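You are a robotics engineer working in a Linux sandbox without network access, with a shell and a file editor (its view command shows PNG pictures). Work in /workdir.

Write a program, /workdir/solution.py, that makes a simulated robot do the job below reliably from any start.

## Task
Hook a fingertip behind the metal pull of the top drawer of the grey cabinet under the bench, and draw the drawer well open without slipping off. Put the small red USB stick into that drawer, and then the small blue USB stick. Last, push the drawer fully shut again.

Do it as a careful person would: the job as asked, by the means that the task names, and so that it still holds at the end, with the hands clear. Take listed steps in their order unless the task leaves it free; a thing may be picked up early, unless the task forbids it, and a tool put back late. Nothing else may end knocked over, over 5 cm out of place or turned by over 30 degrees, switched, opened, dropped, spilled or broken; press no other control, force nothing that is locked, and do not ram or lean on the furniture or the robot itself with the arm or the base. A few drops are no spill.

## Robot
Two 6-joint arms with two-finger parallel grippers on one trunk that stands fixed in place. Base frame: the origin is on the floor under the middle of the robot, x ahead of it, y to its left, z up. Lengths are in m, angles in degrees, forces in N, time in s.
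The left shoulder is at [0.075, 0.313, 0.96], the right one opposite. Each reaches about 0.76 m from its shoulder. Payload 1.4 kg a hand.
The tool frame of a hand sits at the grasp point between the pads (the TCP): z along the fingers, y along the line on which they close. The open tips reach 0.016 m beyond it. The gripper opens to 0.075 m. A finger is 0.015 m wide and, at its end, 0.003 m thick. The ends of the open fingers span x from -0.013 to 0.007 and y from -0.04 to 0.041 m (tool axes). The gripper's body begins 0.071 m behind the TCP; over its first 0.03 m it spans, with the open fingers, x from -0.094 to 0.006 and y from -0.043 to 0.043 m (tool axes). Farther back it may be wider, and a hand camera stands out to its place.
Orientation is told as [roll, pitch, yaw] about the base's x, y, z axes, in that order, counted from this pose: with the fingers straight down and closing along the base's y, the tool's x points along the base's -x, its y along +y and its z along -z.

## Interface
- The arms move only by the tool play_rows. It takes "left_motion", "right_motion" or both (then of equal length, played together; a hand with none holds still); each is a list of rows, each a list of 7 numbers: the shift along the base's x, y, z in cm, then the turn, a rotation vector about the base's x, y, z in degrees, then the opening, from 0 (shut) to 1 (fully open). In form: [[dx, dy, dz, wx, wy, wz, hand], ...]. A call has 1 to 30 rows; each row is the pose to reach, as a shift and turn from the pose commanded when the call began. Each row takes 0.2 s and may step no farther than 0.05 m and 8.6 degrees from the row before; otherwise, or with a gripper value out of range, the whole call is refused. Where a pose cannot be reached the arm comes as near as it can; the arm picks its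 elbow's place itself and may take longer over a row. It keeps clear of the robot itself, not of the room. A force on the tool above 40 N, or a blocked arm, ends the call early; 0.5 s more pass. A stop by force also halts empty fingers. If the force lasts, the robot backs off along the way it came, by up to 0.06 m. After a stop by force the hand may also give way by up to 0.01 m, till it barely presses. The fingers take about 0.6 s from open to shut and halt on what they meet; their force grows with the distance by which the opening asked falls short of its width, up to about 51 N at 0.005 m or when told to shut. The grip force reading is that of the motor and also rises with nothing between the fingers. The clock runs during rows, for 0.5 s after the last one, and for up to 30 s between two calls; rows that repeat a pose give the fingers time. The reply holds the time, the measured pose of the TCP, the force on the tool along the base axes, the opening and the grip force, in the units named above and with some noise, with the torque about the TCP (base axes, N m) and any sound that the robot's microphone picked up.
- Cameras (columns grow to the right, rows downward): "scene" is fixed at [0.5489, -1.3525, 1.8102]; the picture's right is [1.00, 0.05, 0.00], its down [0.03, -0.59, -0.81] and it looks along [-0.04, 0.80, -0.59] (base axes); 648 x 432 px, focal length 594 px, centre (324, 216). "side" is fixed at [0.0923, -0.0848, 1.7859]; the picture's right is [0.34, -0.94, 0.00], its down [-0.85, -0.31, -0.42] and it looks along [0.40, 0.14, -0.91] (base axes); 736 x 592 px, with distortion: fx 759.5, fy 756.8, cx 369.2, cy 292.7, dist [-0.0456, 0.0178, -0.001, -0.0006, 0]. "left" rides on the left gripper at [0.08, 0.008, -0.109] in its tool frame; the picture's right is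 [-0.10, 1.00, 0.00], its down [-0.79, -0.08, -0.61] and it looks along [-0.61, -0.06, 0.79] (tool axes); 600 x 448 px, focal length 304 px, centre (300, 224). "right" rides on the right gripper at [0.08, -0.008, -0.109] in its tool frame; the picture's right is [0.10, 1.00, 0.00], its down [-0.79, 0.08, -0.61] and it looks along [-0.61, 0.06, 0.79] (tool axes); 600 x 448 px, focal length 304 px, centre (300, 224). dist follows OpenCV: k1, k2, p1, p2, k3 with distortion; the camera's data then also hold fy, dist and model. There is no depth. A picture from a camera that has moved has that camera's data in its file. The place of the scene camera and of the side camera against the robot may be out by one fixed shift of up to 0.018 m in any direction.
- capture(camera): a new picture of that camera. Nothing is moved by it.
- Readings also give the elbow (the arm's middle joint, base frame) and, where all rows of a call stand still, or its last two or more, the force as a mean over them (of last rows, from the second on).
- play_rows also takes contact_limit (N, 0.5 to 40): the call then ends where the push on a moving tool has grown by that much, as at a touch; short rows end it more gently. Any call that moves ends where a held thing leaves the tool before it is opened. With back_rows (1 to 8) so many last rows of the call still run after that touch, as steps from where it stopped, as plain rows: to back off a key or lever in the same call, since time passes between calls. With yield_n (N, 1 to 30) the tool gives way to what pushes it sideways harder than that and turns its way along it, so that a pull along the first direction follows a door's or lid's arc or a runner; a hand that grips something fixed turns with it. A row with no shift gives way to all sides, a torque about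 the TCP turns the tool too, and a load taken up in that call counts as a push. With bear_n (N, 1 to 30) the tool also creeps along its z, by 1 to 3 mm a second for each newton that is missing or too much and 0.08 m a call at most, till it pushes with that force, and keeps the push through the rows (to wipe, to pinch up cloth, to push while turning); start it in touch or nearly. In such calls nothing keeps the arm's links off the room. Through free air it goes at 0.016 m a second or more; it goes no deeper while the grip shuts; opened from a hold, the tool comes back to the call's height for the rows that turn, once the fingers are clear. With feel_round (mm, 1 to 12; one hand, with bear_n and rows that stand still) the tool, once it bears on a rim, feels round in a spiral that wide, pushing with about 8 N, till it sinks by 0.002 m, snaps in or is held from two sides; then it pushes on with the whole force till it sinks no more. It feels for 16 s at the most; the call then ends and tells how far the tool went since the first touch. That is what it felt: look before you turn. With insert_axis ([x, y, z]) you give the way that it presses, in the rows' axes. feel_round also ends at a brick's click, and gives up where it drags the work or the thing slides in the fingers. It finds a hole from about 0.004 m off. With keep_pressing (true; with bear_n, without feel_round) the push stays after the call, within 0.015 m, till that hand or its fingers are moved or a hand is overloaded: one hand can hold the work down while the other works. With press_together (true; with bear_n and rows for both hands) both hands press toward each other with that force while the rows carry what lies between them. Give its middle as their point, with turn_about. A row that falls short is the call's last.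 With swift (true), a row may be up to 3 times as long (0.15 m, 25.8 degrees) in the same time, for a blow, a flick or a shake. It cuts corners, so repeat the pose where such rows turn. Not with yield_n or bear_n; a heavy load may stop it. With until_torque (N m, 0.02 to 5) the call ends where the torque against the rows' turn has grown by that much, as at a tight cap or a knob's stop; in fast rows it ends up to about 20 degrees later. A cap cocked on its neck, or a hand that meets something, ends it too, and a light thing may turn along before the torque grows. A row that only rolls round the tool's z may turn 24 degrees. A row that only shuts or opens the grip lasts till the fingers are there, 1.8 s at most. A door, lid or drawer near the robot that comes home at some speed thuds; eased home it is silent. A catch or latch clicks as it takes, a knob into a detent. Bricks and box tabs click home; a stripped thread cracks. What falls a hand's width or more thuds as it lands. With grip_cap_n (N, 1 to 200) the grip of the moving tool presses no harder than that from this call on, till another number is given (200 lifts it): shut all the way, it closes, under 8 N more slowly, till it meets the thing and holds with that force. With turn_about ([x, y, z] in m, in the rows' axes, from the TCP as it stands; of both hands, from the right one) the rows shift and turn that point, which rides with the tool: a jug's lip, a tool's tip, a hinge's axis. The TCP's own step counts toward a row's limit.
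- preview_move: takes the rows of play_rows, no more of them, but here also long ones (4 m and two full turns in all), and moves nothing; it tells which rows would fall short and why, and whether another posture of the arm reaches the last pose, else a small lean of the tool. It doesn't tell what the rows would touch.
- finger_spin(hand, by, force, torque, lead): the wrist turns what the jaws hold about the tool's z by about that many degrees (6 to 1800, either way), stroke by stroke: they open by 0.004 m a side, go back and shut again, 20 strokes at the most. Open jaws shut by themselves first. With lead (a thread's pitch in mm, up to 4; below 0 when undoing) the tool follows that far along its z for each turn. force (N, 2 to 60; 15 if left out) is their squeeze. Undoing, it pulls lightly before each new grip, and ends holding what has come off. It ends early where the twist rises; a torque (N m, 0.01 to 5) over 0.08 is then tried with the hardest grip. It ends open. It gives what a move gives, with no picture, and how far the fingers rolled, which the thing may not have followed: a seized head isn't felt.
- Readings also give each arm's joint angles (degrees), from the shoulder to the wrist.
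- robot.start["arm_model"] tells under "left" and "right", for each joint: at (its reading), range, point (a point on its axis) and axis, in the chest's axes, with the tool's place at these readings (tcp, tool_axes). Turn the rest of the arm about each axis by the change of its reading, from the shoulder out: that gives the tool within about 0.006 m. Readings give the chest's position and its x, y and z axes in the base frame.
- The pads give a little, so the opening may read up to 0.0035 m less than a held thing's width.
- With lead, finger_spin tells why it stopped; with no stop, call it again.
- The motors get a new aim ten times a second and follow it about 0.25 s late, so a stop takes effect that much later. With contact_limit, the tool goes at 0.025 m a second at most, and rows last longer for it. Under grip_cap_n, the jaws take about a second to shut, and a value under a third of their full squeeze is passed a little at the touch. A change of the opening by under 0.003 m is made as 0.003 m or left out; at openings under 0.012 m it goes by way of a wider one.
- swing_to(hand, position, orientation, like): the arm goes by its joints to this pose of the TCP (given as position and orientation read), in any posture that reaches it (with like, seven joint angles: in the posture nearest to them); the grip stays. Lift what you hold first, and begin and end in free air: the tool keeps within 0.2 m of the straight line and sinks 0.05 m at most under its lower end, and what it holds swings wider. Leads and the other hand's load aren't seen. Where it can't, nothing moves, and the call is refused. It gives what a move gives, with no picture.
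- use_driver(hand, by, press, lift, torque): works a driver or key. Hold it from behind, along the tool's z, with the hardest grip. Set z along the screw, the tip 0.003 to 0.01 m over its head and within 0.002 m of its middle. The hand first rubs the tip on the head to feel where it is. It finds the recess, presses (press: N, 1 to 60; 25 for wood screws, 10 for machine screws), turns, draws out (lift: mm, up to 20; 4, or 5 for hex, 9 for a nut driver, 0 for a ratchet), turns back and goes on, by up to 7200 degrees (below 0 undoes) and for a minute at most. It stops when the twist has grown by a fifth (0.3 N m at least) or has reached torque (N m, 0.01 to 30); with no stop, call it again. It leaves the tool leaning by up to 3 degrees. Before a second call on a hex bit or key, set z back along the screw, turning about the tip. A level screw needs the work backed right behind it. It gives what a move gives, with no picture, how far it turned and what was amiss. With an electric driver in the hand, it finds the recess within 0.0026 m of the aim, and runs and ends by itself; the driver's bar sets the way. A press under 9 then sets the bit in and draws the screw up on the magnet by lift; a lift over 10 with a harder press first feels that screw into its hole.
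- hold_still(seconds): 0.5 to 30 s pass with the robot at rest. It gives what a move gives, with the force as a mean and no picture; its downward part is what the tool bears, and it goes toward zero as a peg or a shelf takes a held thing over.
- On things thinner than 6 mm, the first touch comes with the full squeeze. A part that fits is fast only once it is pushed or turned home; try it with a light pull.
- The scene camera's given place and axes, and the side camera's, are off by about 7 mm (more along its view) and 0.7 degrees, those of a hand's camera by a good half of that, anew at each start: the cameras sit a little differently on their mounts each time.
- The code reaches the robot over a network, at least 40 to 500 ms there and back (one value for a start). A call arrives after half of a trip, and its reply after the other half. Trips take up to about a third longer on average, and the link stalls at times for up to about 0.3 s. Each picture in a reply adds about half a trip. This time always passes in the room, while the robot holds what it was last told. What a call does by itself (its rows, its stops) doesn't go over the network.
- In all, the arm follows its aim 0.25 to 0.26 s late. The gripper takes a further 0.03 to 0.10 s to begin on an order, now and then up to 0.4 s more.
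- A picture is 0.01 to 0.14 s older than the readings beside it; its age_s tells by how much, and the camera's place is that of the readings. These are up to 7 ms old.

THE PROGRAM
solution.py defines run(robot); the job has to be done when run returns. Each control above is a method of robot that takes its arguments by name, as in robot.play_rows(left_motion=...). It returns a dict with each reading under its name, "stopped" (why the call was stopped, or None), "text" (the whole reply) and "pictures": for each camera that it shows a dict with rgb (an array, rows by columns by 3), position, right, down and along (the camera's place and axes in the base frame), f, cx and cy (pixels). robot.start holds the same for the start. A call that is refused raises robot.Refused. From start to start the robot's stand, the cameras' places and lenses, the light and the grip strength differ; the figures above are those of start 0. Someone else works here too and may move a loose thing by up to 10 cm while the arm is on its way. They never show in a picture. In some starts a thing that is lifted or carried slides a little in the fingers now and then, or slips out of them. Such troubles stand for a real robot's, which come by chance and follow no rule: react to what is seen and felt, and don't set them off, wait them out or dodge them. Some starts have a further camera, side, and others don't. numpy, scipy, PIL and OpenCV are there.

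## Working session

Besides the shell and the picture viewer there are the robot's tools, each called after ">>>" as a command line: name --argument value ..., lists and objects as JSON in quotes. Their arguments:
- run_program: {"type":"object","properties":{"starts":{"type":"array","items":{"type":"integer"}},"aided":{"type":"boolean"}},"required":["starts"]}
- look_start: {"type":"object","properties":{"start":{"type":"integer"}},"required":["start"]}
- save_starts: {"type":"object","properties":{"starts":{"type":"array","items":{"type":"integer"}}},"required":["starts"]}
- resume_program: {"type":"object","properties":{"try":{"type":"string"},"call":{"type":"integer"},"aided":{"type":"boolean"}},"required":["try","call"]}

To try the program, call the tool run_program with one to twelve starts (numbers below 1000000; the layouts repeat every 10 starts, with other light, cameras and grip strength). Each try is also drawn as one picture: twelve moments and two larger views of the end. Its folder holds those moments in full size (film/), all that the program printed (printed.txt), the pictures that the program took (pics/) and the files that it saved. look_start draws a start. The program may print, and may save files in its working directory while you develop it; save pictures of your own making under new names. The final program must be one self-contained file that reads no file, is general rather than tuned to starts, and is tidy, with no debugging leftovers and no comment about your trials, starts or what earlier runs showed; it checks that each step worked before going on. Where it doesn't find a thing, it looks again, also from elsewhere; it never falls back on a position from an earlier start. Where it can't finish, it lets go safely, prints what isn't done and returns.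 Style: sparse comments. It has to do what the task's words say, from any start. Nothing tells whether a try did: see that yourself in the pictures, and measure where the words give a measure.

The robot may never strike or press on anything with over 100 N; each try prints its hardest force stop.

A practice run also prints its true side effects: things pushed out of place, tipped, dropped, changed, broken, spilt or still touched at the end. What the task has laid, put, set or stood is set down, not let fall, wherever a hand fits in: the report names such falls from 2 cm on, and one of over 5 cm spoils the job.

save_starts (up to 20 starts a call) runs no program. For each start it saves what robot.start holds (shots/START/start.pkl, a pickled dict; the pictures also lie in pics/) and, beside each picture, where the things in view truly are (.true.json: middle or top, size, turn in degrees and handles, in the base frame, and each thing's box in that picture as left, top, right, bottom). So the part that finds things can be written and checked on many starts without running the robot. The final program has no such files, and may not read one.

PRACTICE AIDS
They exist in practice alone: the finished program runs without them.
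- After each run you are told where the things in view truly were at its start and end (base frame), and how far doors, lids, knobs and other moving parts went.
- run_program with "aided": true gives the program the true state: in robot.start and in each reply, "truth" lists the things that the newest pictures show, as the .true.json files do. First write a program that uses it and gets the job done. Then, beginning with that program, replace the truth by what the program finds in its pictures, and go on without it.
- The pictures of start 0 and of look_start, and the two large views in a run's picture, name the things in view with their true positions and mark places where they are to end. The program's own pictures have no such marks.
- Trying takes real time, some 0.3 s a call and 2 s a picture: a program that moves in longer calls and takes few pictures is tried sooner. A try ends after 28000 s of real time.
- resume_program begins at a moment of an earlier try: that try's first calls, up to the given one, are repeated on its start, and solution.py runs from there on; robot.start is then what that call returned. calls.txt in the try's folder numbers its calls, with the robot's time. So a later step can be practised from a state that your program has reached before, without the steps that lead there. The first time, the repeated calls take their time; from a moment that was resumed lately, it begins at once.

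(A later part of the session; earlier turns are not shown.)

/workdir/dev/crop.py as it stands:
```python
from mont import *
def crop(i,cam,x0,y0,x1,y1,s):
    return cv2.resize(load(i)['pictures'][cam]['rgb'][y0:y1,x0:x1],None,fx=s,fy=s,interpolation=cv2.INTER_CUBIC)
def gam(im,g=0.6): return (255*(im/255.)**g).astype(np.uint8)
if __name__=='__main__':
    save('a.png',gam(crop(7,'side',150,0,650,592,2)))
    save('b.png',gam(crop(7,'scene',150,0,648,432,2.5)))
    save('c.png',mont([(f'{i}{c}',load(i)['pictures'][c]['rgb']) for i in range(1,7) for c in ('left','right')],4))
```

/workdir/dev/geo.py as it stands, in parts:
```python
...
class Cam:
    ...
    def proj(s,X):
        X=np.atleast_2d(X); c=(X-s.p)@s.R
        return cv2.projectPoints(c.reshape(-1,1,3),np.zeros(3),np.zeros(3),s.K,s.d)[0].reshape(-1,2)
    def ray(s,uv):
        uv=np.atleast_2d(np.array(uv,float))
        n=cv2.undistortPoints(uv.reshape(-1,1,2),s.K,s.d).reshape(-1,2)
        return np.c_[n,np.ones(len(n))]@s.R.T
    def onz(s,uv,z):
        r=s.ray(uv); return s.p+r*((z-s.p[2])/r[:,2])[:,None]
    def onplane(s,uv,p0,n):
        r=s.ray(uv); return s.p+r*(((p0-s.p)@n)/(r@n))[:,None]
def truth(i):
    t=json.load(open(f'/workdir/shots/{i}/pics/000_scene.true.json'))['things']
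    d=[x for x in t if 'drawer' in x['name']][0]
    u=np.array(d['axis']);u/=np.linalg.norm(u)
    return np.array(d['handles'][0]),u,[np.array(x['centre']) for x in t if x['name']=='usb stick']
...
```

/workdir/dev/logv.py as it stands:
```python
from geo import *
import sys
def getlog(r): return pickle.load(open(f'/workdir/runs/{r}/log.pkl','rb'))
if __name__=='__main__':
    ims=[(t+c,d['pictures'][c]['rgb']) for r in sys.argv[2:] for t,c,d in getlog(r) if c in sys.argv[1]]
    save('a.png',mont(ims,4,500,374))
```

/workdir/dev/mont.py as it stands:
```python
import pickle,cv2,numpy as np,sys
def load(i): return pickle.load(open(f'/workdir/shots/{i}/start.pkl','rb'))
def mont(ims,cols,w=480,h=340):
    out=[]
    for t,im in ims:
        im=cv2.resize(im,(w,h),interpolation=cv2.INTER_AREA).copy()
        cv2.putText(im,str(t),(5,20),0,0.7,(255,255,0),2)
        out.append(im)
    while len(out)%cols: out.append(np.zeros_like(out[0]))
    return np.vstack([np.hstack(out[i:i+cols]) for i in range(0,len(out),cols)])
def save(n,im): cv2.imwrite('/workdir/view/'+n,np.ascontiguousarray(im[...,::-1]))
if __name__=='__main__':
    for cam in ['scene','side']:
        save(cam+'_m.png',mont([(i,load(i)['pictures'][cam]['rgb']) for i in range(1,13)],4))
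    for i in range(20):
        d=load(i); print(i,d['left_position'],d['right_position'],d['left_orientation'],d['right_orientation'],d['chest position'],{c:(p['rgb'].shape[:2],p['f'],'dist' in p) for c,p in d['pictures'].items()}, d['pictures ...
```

View /workdir/view/a.png

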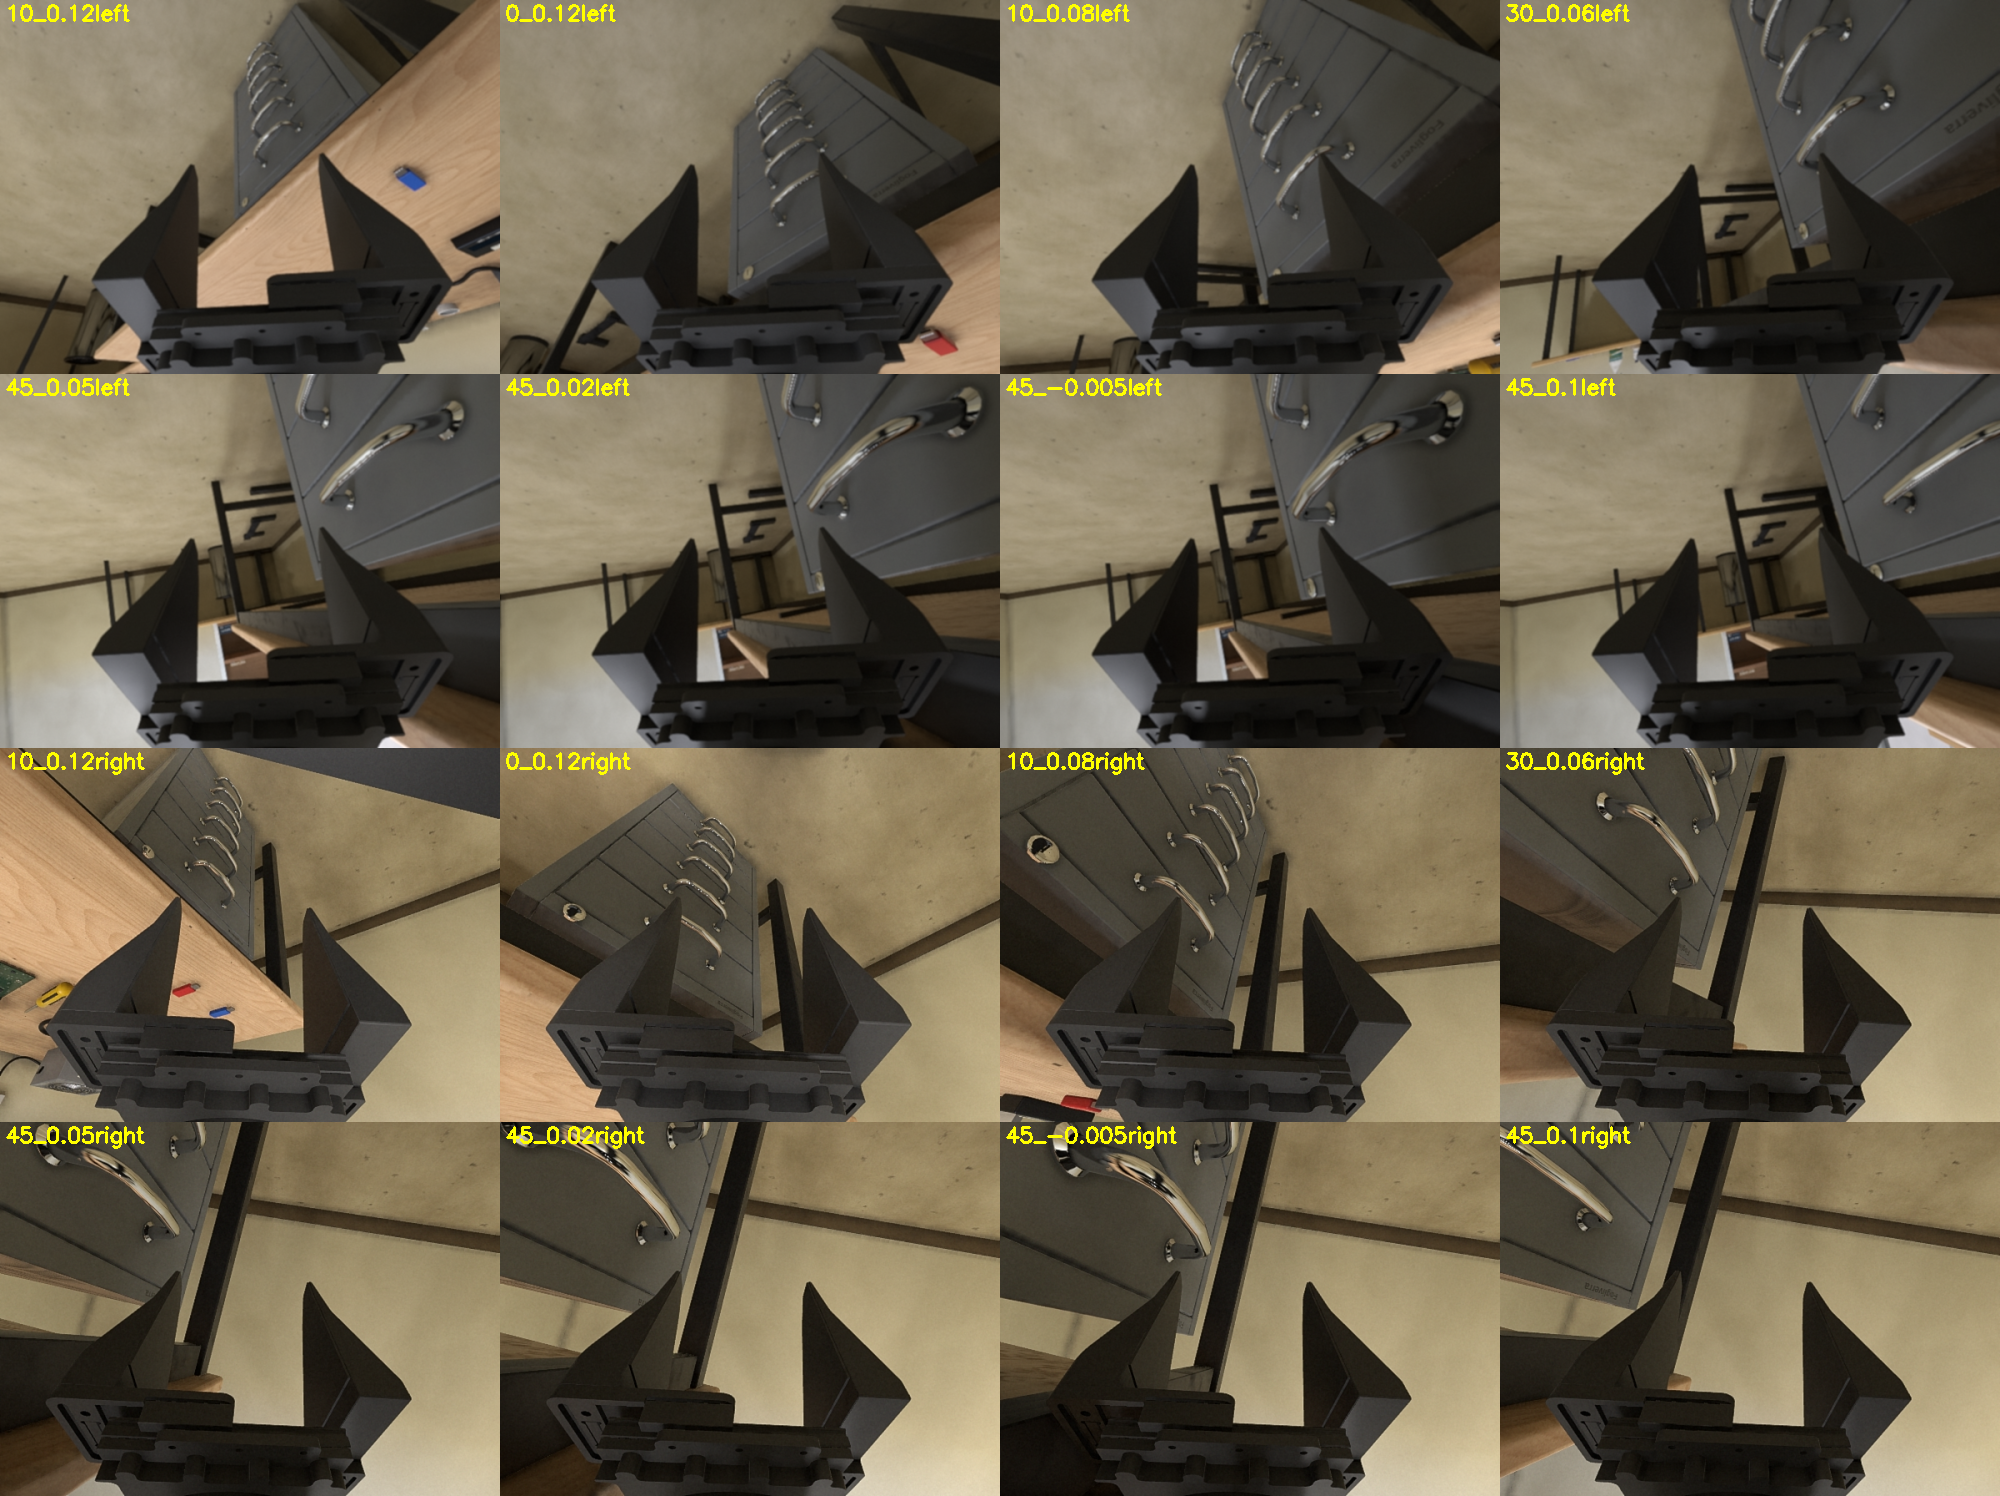

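View /workdir/runs/002_start7/film.png

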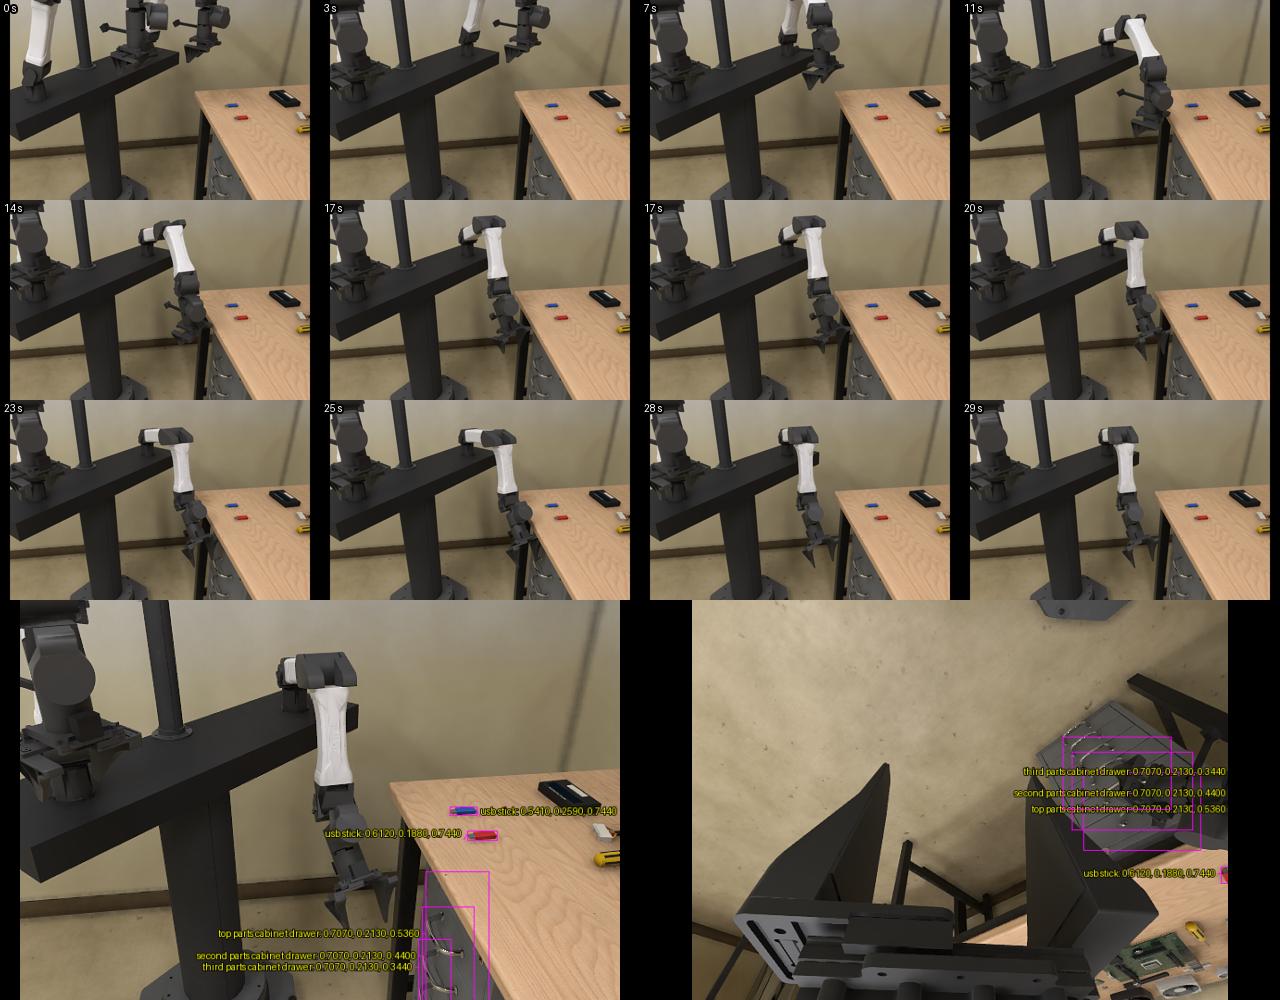

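```bash
cd /workdir/dev; cat > m4.py <<'E'
from logv import *
from crop import gam
L=[d['pictures'][c] for t,c,d in getlog('002_start5') if c=='right']
up=lambda im,s:cv2.resize(gam(im,.7),None,fx=s,fy=s,interpolation=cv2.INTER_CUBIC)
save('a.png',up(L[1]['rgb'][30:360,0:360],4));save('b.png',up(L[2]['rgb'][0:330,0:360],4));save('c.png',up(L[3]['rgb'][0:330,0:360],4))
E
python3 m4.py
```

```text
(no output)
```

View /workdir/view/a.png

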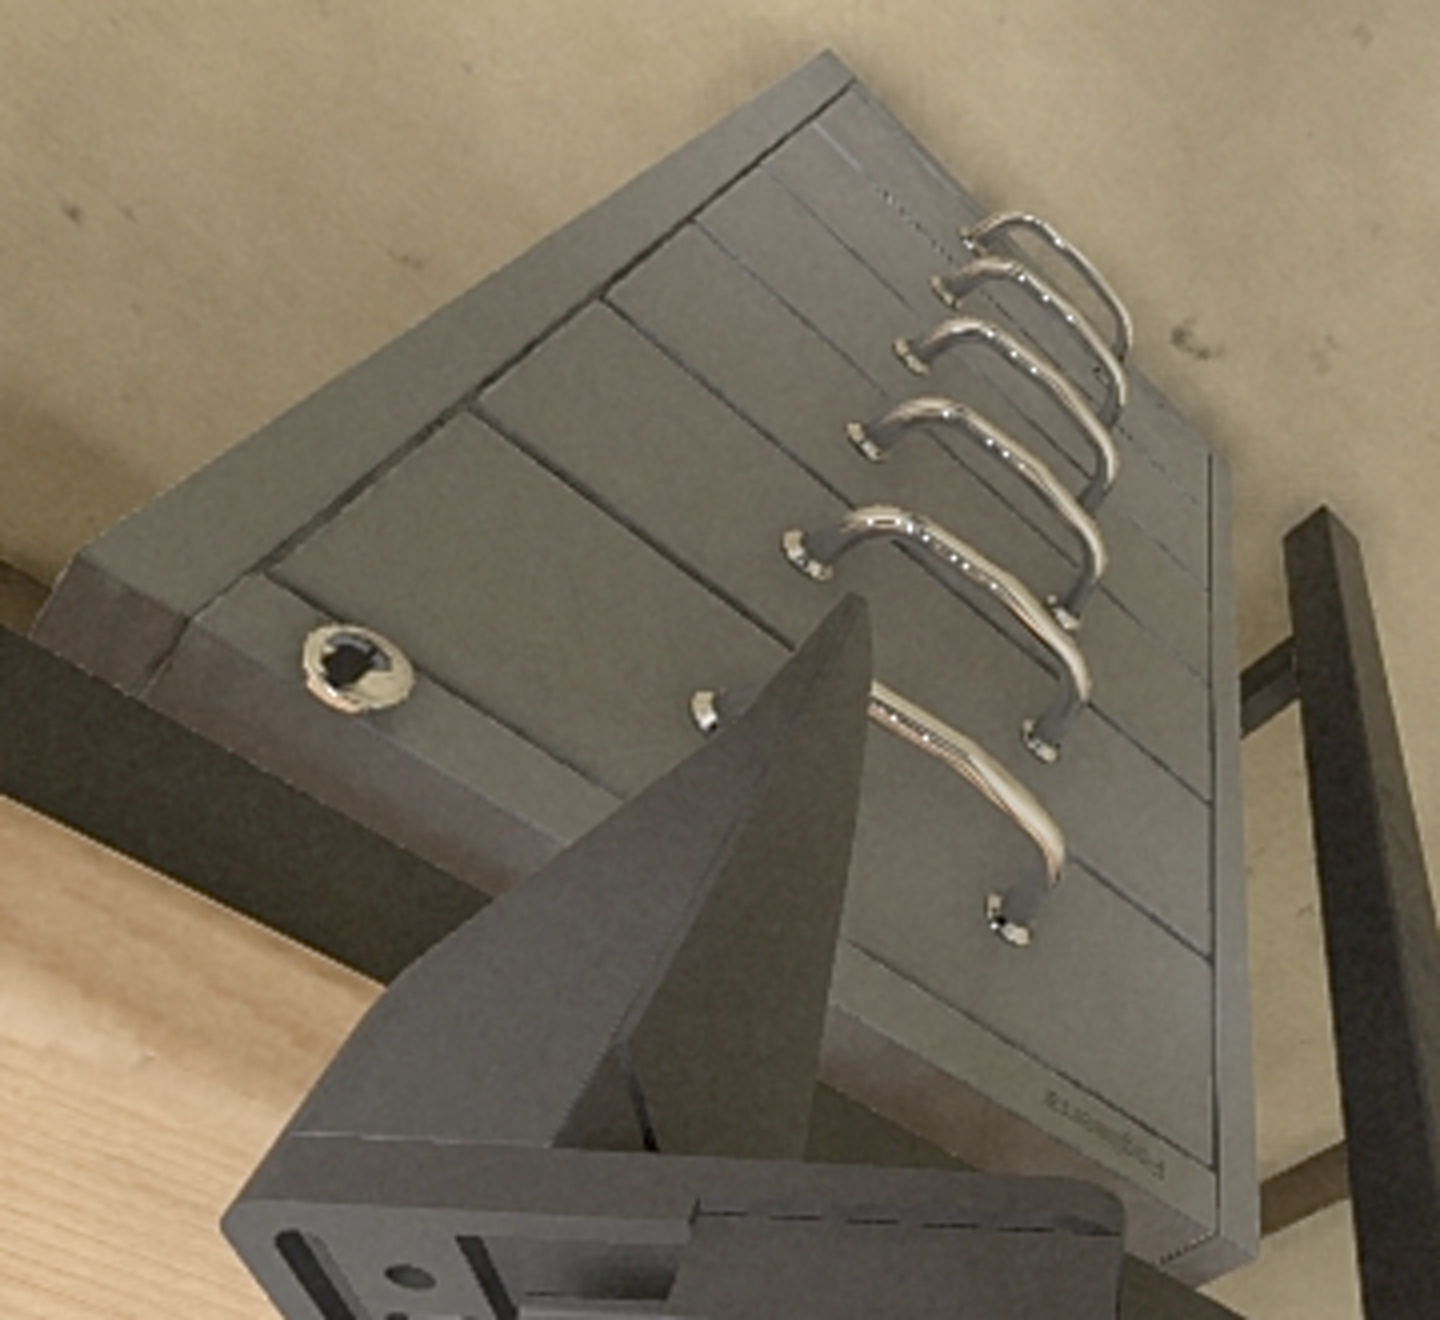

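View /workdir/view/b.png

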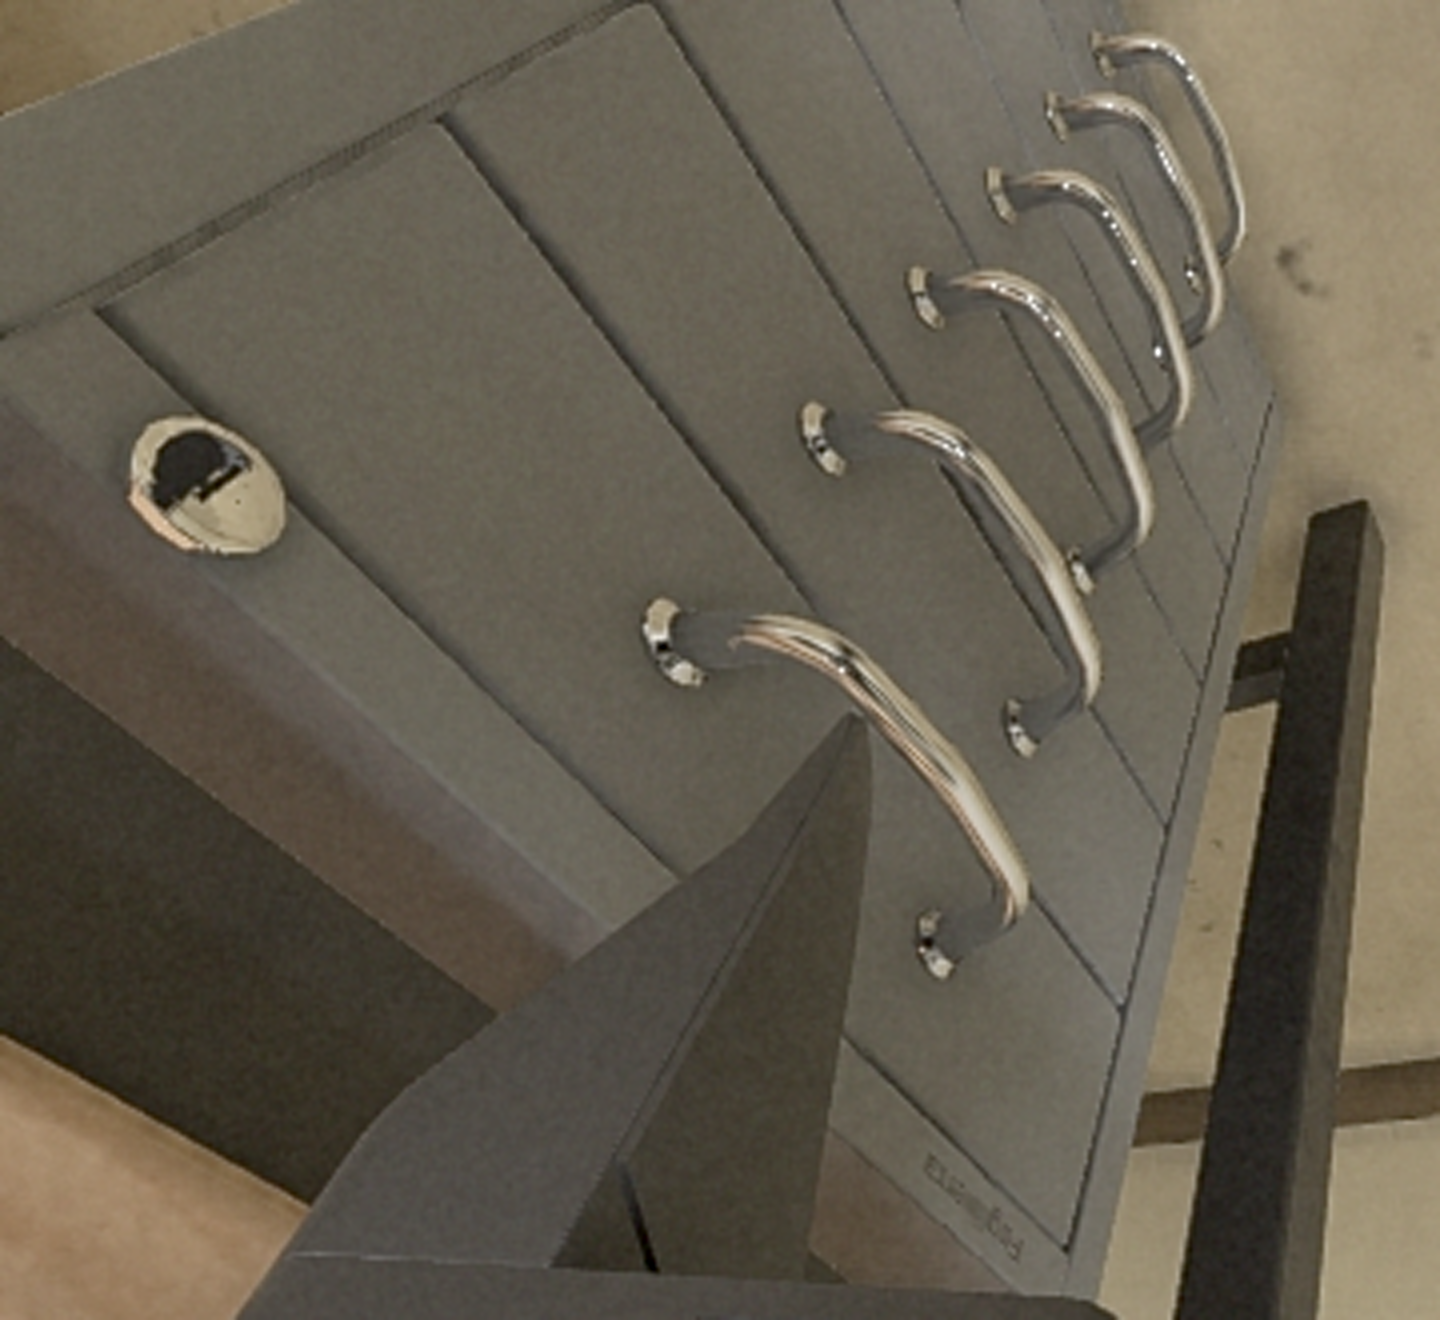

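View /workdir/view/c.png

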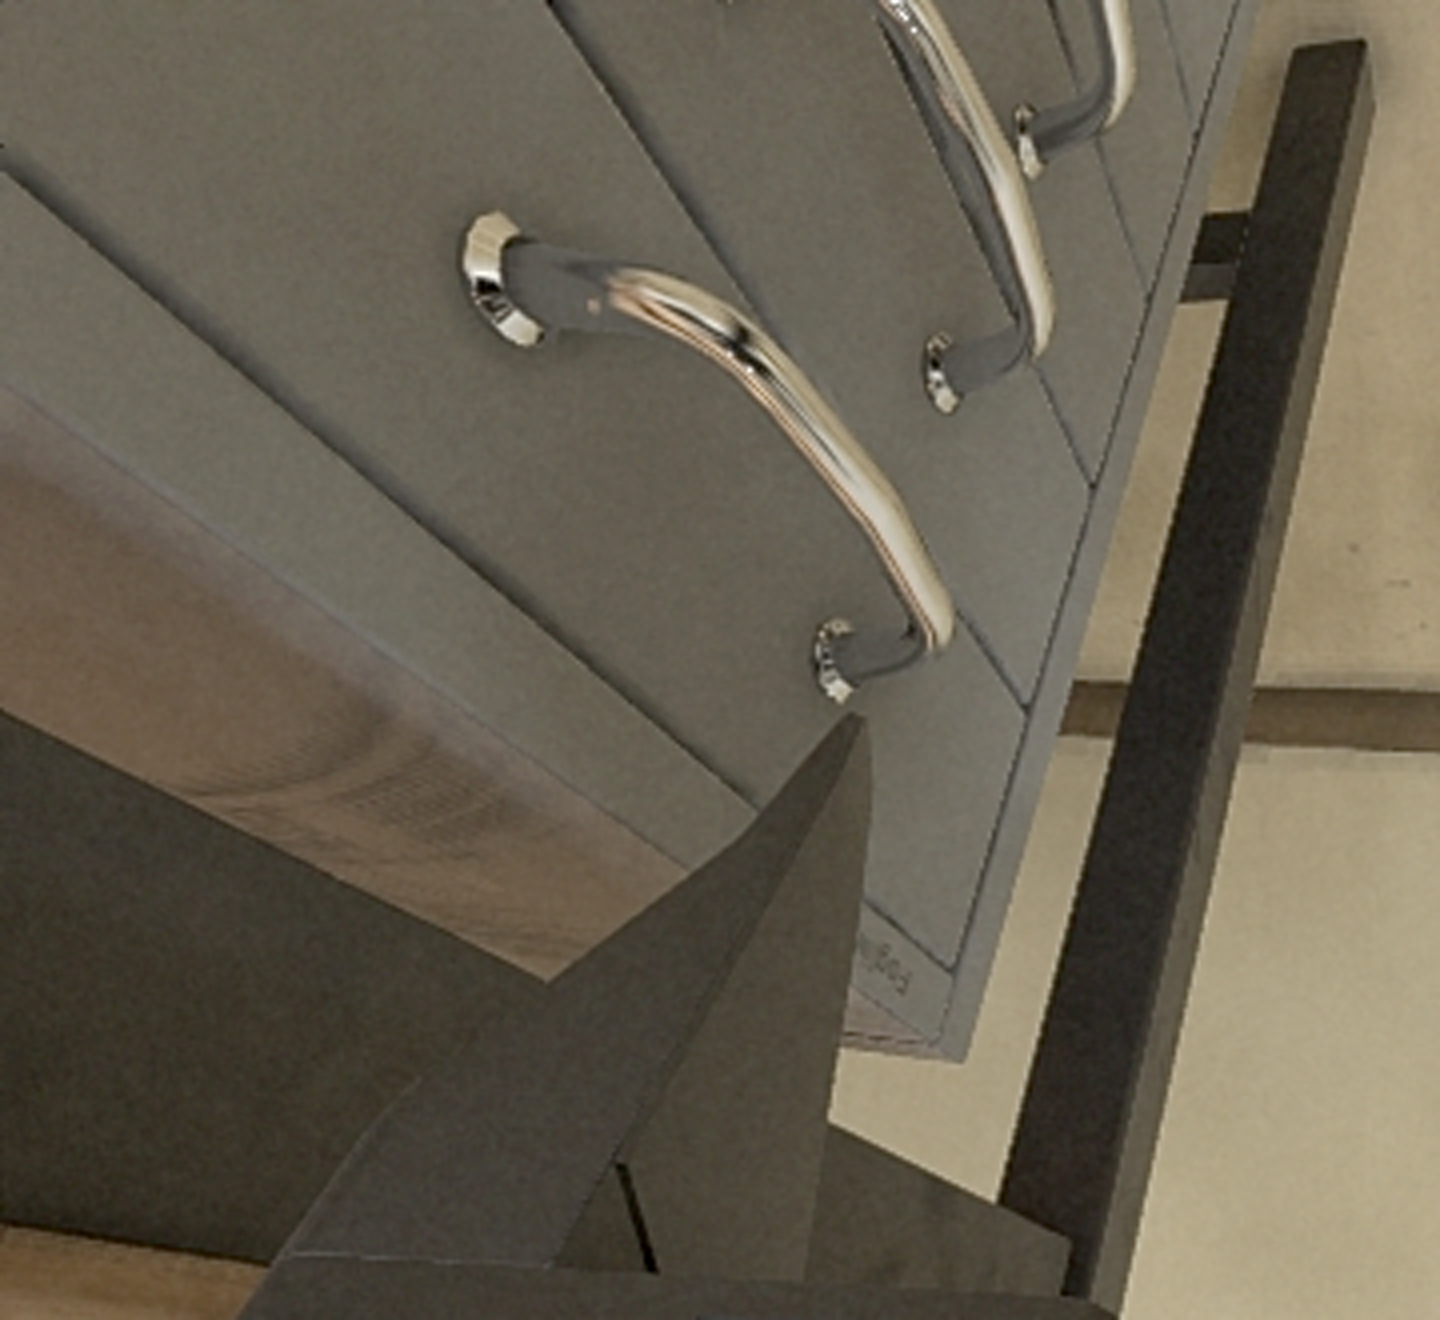

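```bash
cd /workdir/dev; cat > m5.py <<'E'
from logv import *
from crop import gam
np.set_printoptions(precision=4,suppress=True,linewidth=200)
L=[d['pictures'][c] for t,c,d in getlog('002_start5') if c=='right']
h,u,st=truth(5);v=np.cross([0,0,1],u);B=np.array([u,v,[0,0,1]]).T;o=h*[1,1,0]-u*.04
# name -> px
A={('s',1,0):(262,570),('s',1,1):(472,402),('s',1,2):(603,297),('s',1,3):(694,220),('s',1,4):(760,163),('s',-1,0):(1215,1168),('s',-1,1):(1212,961),('s',-1,2):(1212,805),('s',-1,3):(1211,688),
('r',1,1):(812,553),('r',1,2):(868,440),('r',1,3):(912,355),('r',1,4):(945,289),('r',-1,0):(1010,917),('r',-1,1):(1042,737),('top',1):(80,549),('top',-1):(1260,1255),('bot',1):(828,49),('lock',):(357,667)}
Bq={('s',1,0):(97,306),('s',1,1):(441,115),('s',-1,0):(1068,1249),('s',-1,1):(1124,1012),('s',-1,2):(1167,829),('s',-1,3):(1202,684),('r',1,0):(678,641),('r',1,1):(826,437),('r',1,2):(928,297),('r',1,3):(1001,194),('r',1,4):(1058,115),('r',-1,0):(938,943),('r',-1,1):(1024,727),('lock',):(208,485)}
C={('s',-1,0):(952,971),('s',-1,1):(1027,711),('s',-1,2):(1093,487),('s',-1,3):(1148,298),('r',1,0):(508,278),('r',-1,0):(836,659),('r',-1,1):(943,373),('r',-1,2):(1030,140),('top',-1):(964,1062)}
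obs=[(1,A,30),(2,Bq,0),(3,C,0)]
def pt(k,m):
    w,z0,r,W,H,ly,lz=m
    if k[0]=='s':return [0,k[1]*w,z0-.096*k[2]]
    if k[0]=='r':return [.001,k[1]*r,.552-.096*k[2]]
    if k[0]=='top':return [0,k[1]*W,H]
    if k[0]=='bot':return [0,k[1]*W,0]
    return [.002,ly,lz]
def cam(i,x):
    c=Cam(L[i]);c.p=(c.p-o)@B+x[:3];c.R=Rot.from_rotvec(x[3:]).as_matrix()@B.T@c.R;return c
px=lambda p,y0:(np.array(p,float)+.5)/4-.5+[0,y0]
def res(x):
    r=[]
    for j,(i,D,y0) in enumerate(obs):
        c=cam(i,x[7+6*j:13+6*j]); r.append((c.proj(np.array([pt(k,x[:7]) for k in D]))-px(list(D.values()),y0)).ravel())
    return np.concatenate(r)
s=least_squares(res,np.r_[.15,.585,.055,.17,.6,.12,.59,np.zeros(18)]);print(s.x[:7],np.std(s.fun),abs(s.fun).max())
cs=[cam(i,s.x[7+6*j:13+6*j]) for j,(i,_,_) in enumerate(obs)]
for j in range(3):x=s.x[7+6*j:13+6*j];print(x[:3],np.degrees(x[3:]),cs[j].p)
print(cs[2].onz(px([(600,297),(650,297),(700,318),(750,357),(800,415),(850,482),(890,540),(925,605),(935,635),(900,648)],0),.552))
print(cs[1].onz(px([(735,635),(790,636),(845,668),(900,725),(950,790),(1000,865),(1010,900),(985,922)],0),.552))
print(cs[1].onz(px([(880,425),(920,425),(960,450),(1010,510),(1050,570),(1087,655),(1085,695)],0),.456))
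print('bench edge a',cs[0].onplane(px([(0,795),(383,988)],30),np.array([.05,0,0]),np.array([1,0,0.])),cs[0].onplane(px([(0,985),(250,1110)],30),np.array([.05,0,0]),np.array([1,0,0.])))
def line(c1,p1,c2,p2):
    n=[np.cross(*c.ray(p)) for c,p in((c1,p1),(c2,p2))]
    return np.linalg.solve(np.array([n[0][[0,2]],n[1][[0,2]]]),[n[0]@c1.p,n[1]@c2.p])
print('apron bottom',line(cs[0],px([(0,622),(505,897)],30),cs[2],px([(0,712),(548,983)],0)),line(cs[0],px([(0,622),(505,897)],30),cs[1],px([(0,633),(497,1012)],0)))
print('bench bottom',line(cs[0],px([(0,795),(383,988)],30),cs[1],px([(0,1033),(310,1207)],0)))
print('leg',cs[0].onz(px([(1327,506),(1283,538),(1358,545)],30),0))
E
python3 m5.py
```

```text
[0.1561 0.5986 0.0555 0.1792 0.6201 0.1305 0.6098] 0.3851945247760691 1.0216953795258803
[0.0032 0.0036 0.0052] [-0.7831  0.8786  1.1646] [0.2436 0.1132 0.8357]
[0.0026 0.0053 0.0047] [-0.6024  0.7083  0.9186] [0.2128 0.147  0.7628]
[0.0014 0.0088 0.002 ] [-0.6556  1.2271  1.3075] [0.1839 0.1662 0.7009]
[[ 0.0163  0.0507  0.552 ]
 [ 0.0262  0.05    0.552 ]
 [ 0.0329  0.0452  0.552 ]
 [ 0.0373  0.0367  0.552 ]
 [ 0.0392  0.0232  0.552 ]
 [ 0.0399  0.0058  0.552 ]
 [ 0.0398 -0.0112  0.552 ]
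 [ 0.0372 -0.0332  0.552 ]
 [ 0.0342 -0.0445  0.552 ]
 [ 0.0219 -0.0502  0.552 ]]
[[ 0.0157  0.052   0.552 ]
 [ 0.0285  0.0476  0.552 ]
 [ 0.0356  0.0359  0.552 ]
 [ 0.0383  0.0173  0.552 ]
 [ 0.0384 -0.0047  0.552 ]
 [ 0.0364 -0.0323  0.552 ]
 [ 0.0316 -0.0454  0.552 ]
 [ 0.0193 -0.0517  0.552 ]]
[[ 0.0187  0.0528  0.456 ]
 [ 0.0298  0.0488  0.456 ]
 [ 0.0366  0.0385  0.456 ]
 [ 0.0406  0.0174  0.456 ]
 [ 0.0419 -0.0042  0.456 ]
 [ 0.0377 -0.0358  0.456 ]
 [ 0.0292 -0.05    0.456 ]]
bench edge a [[0.05   0.1468 0.7084]
 [0.05   0.0936 0.7087]] [[0.05   0.1306 0.7321]
 [0.05   0.0987 0.7341]]
apron bottom [0.0253 0.6616] [0.0312 0.6664]
bench bottom [0.0538 0.7116]
leg [[ 0.03   -0.2529  0.    ]
 [-0.0115 -0.2509  0.    ]
 [ 0.027  -0.2943  0.    ]]
```

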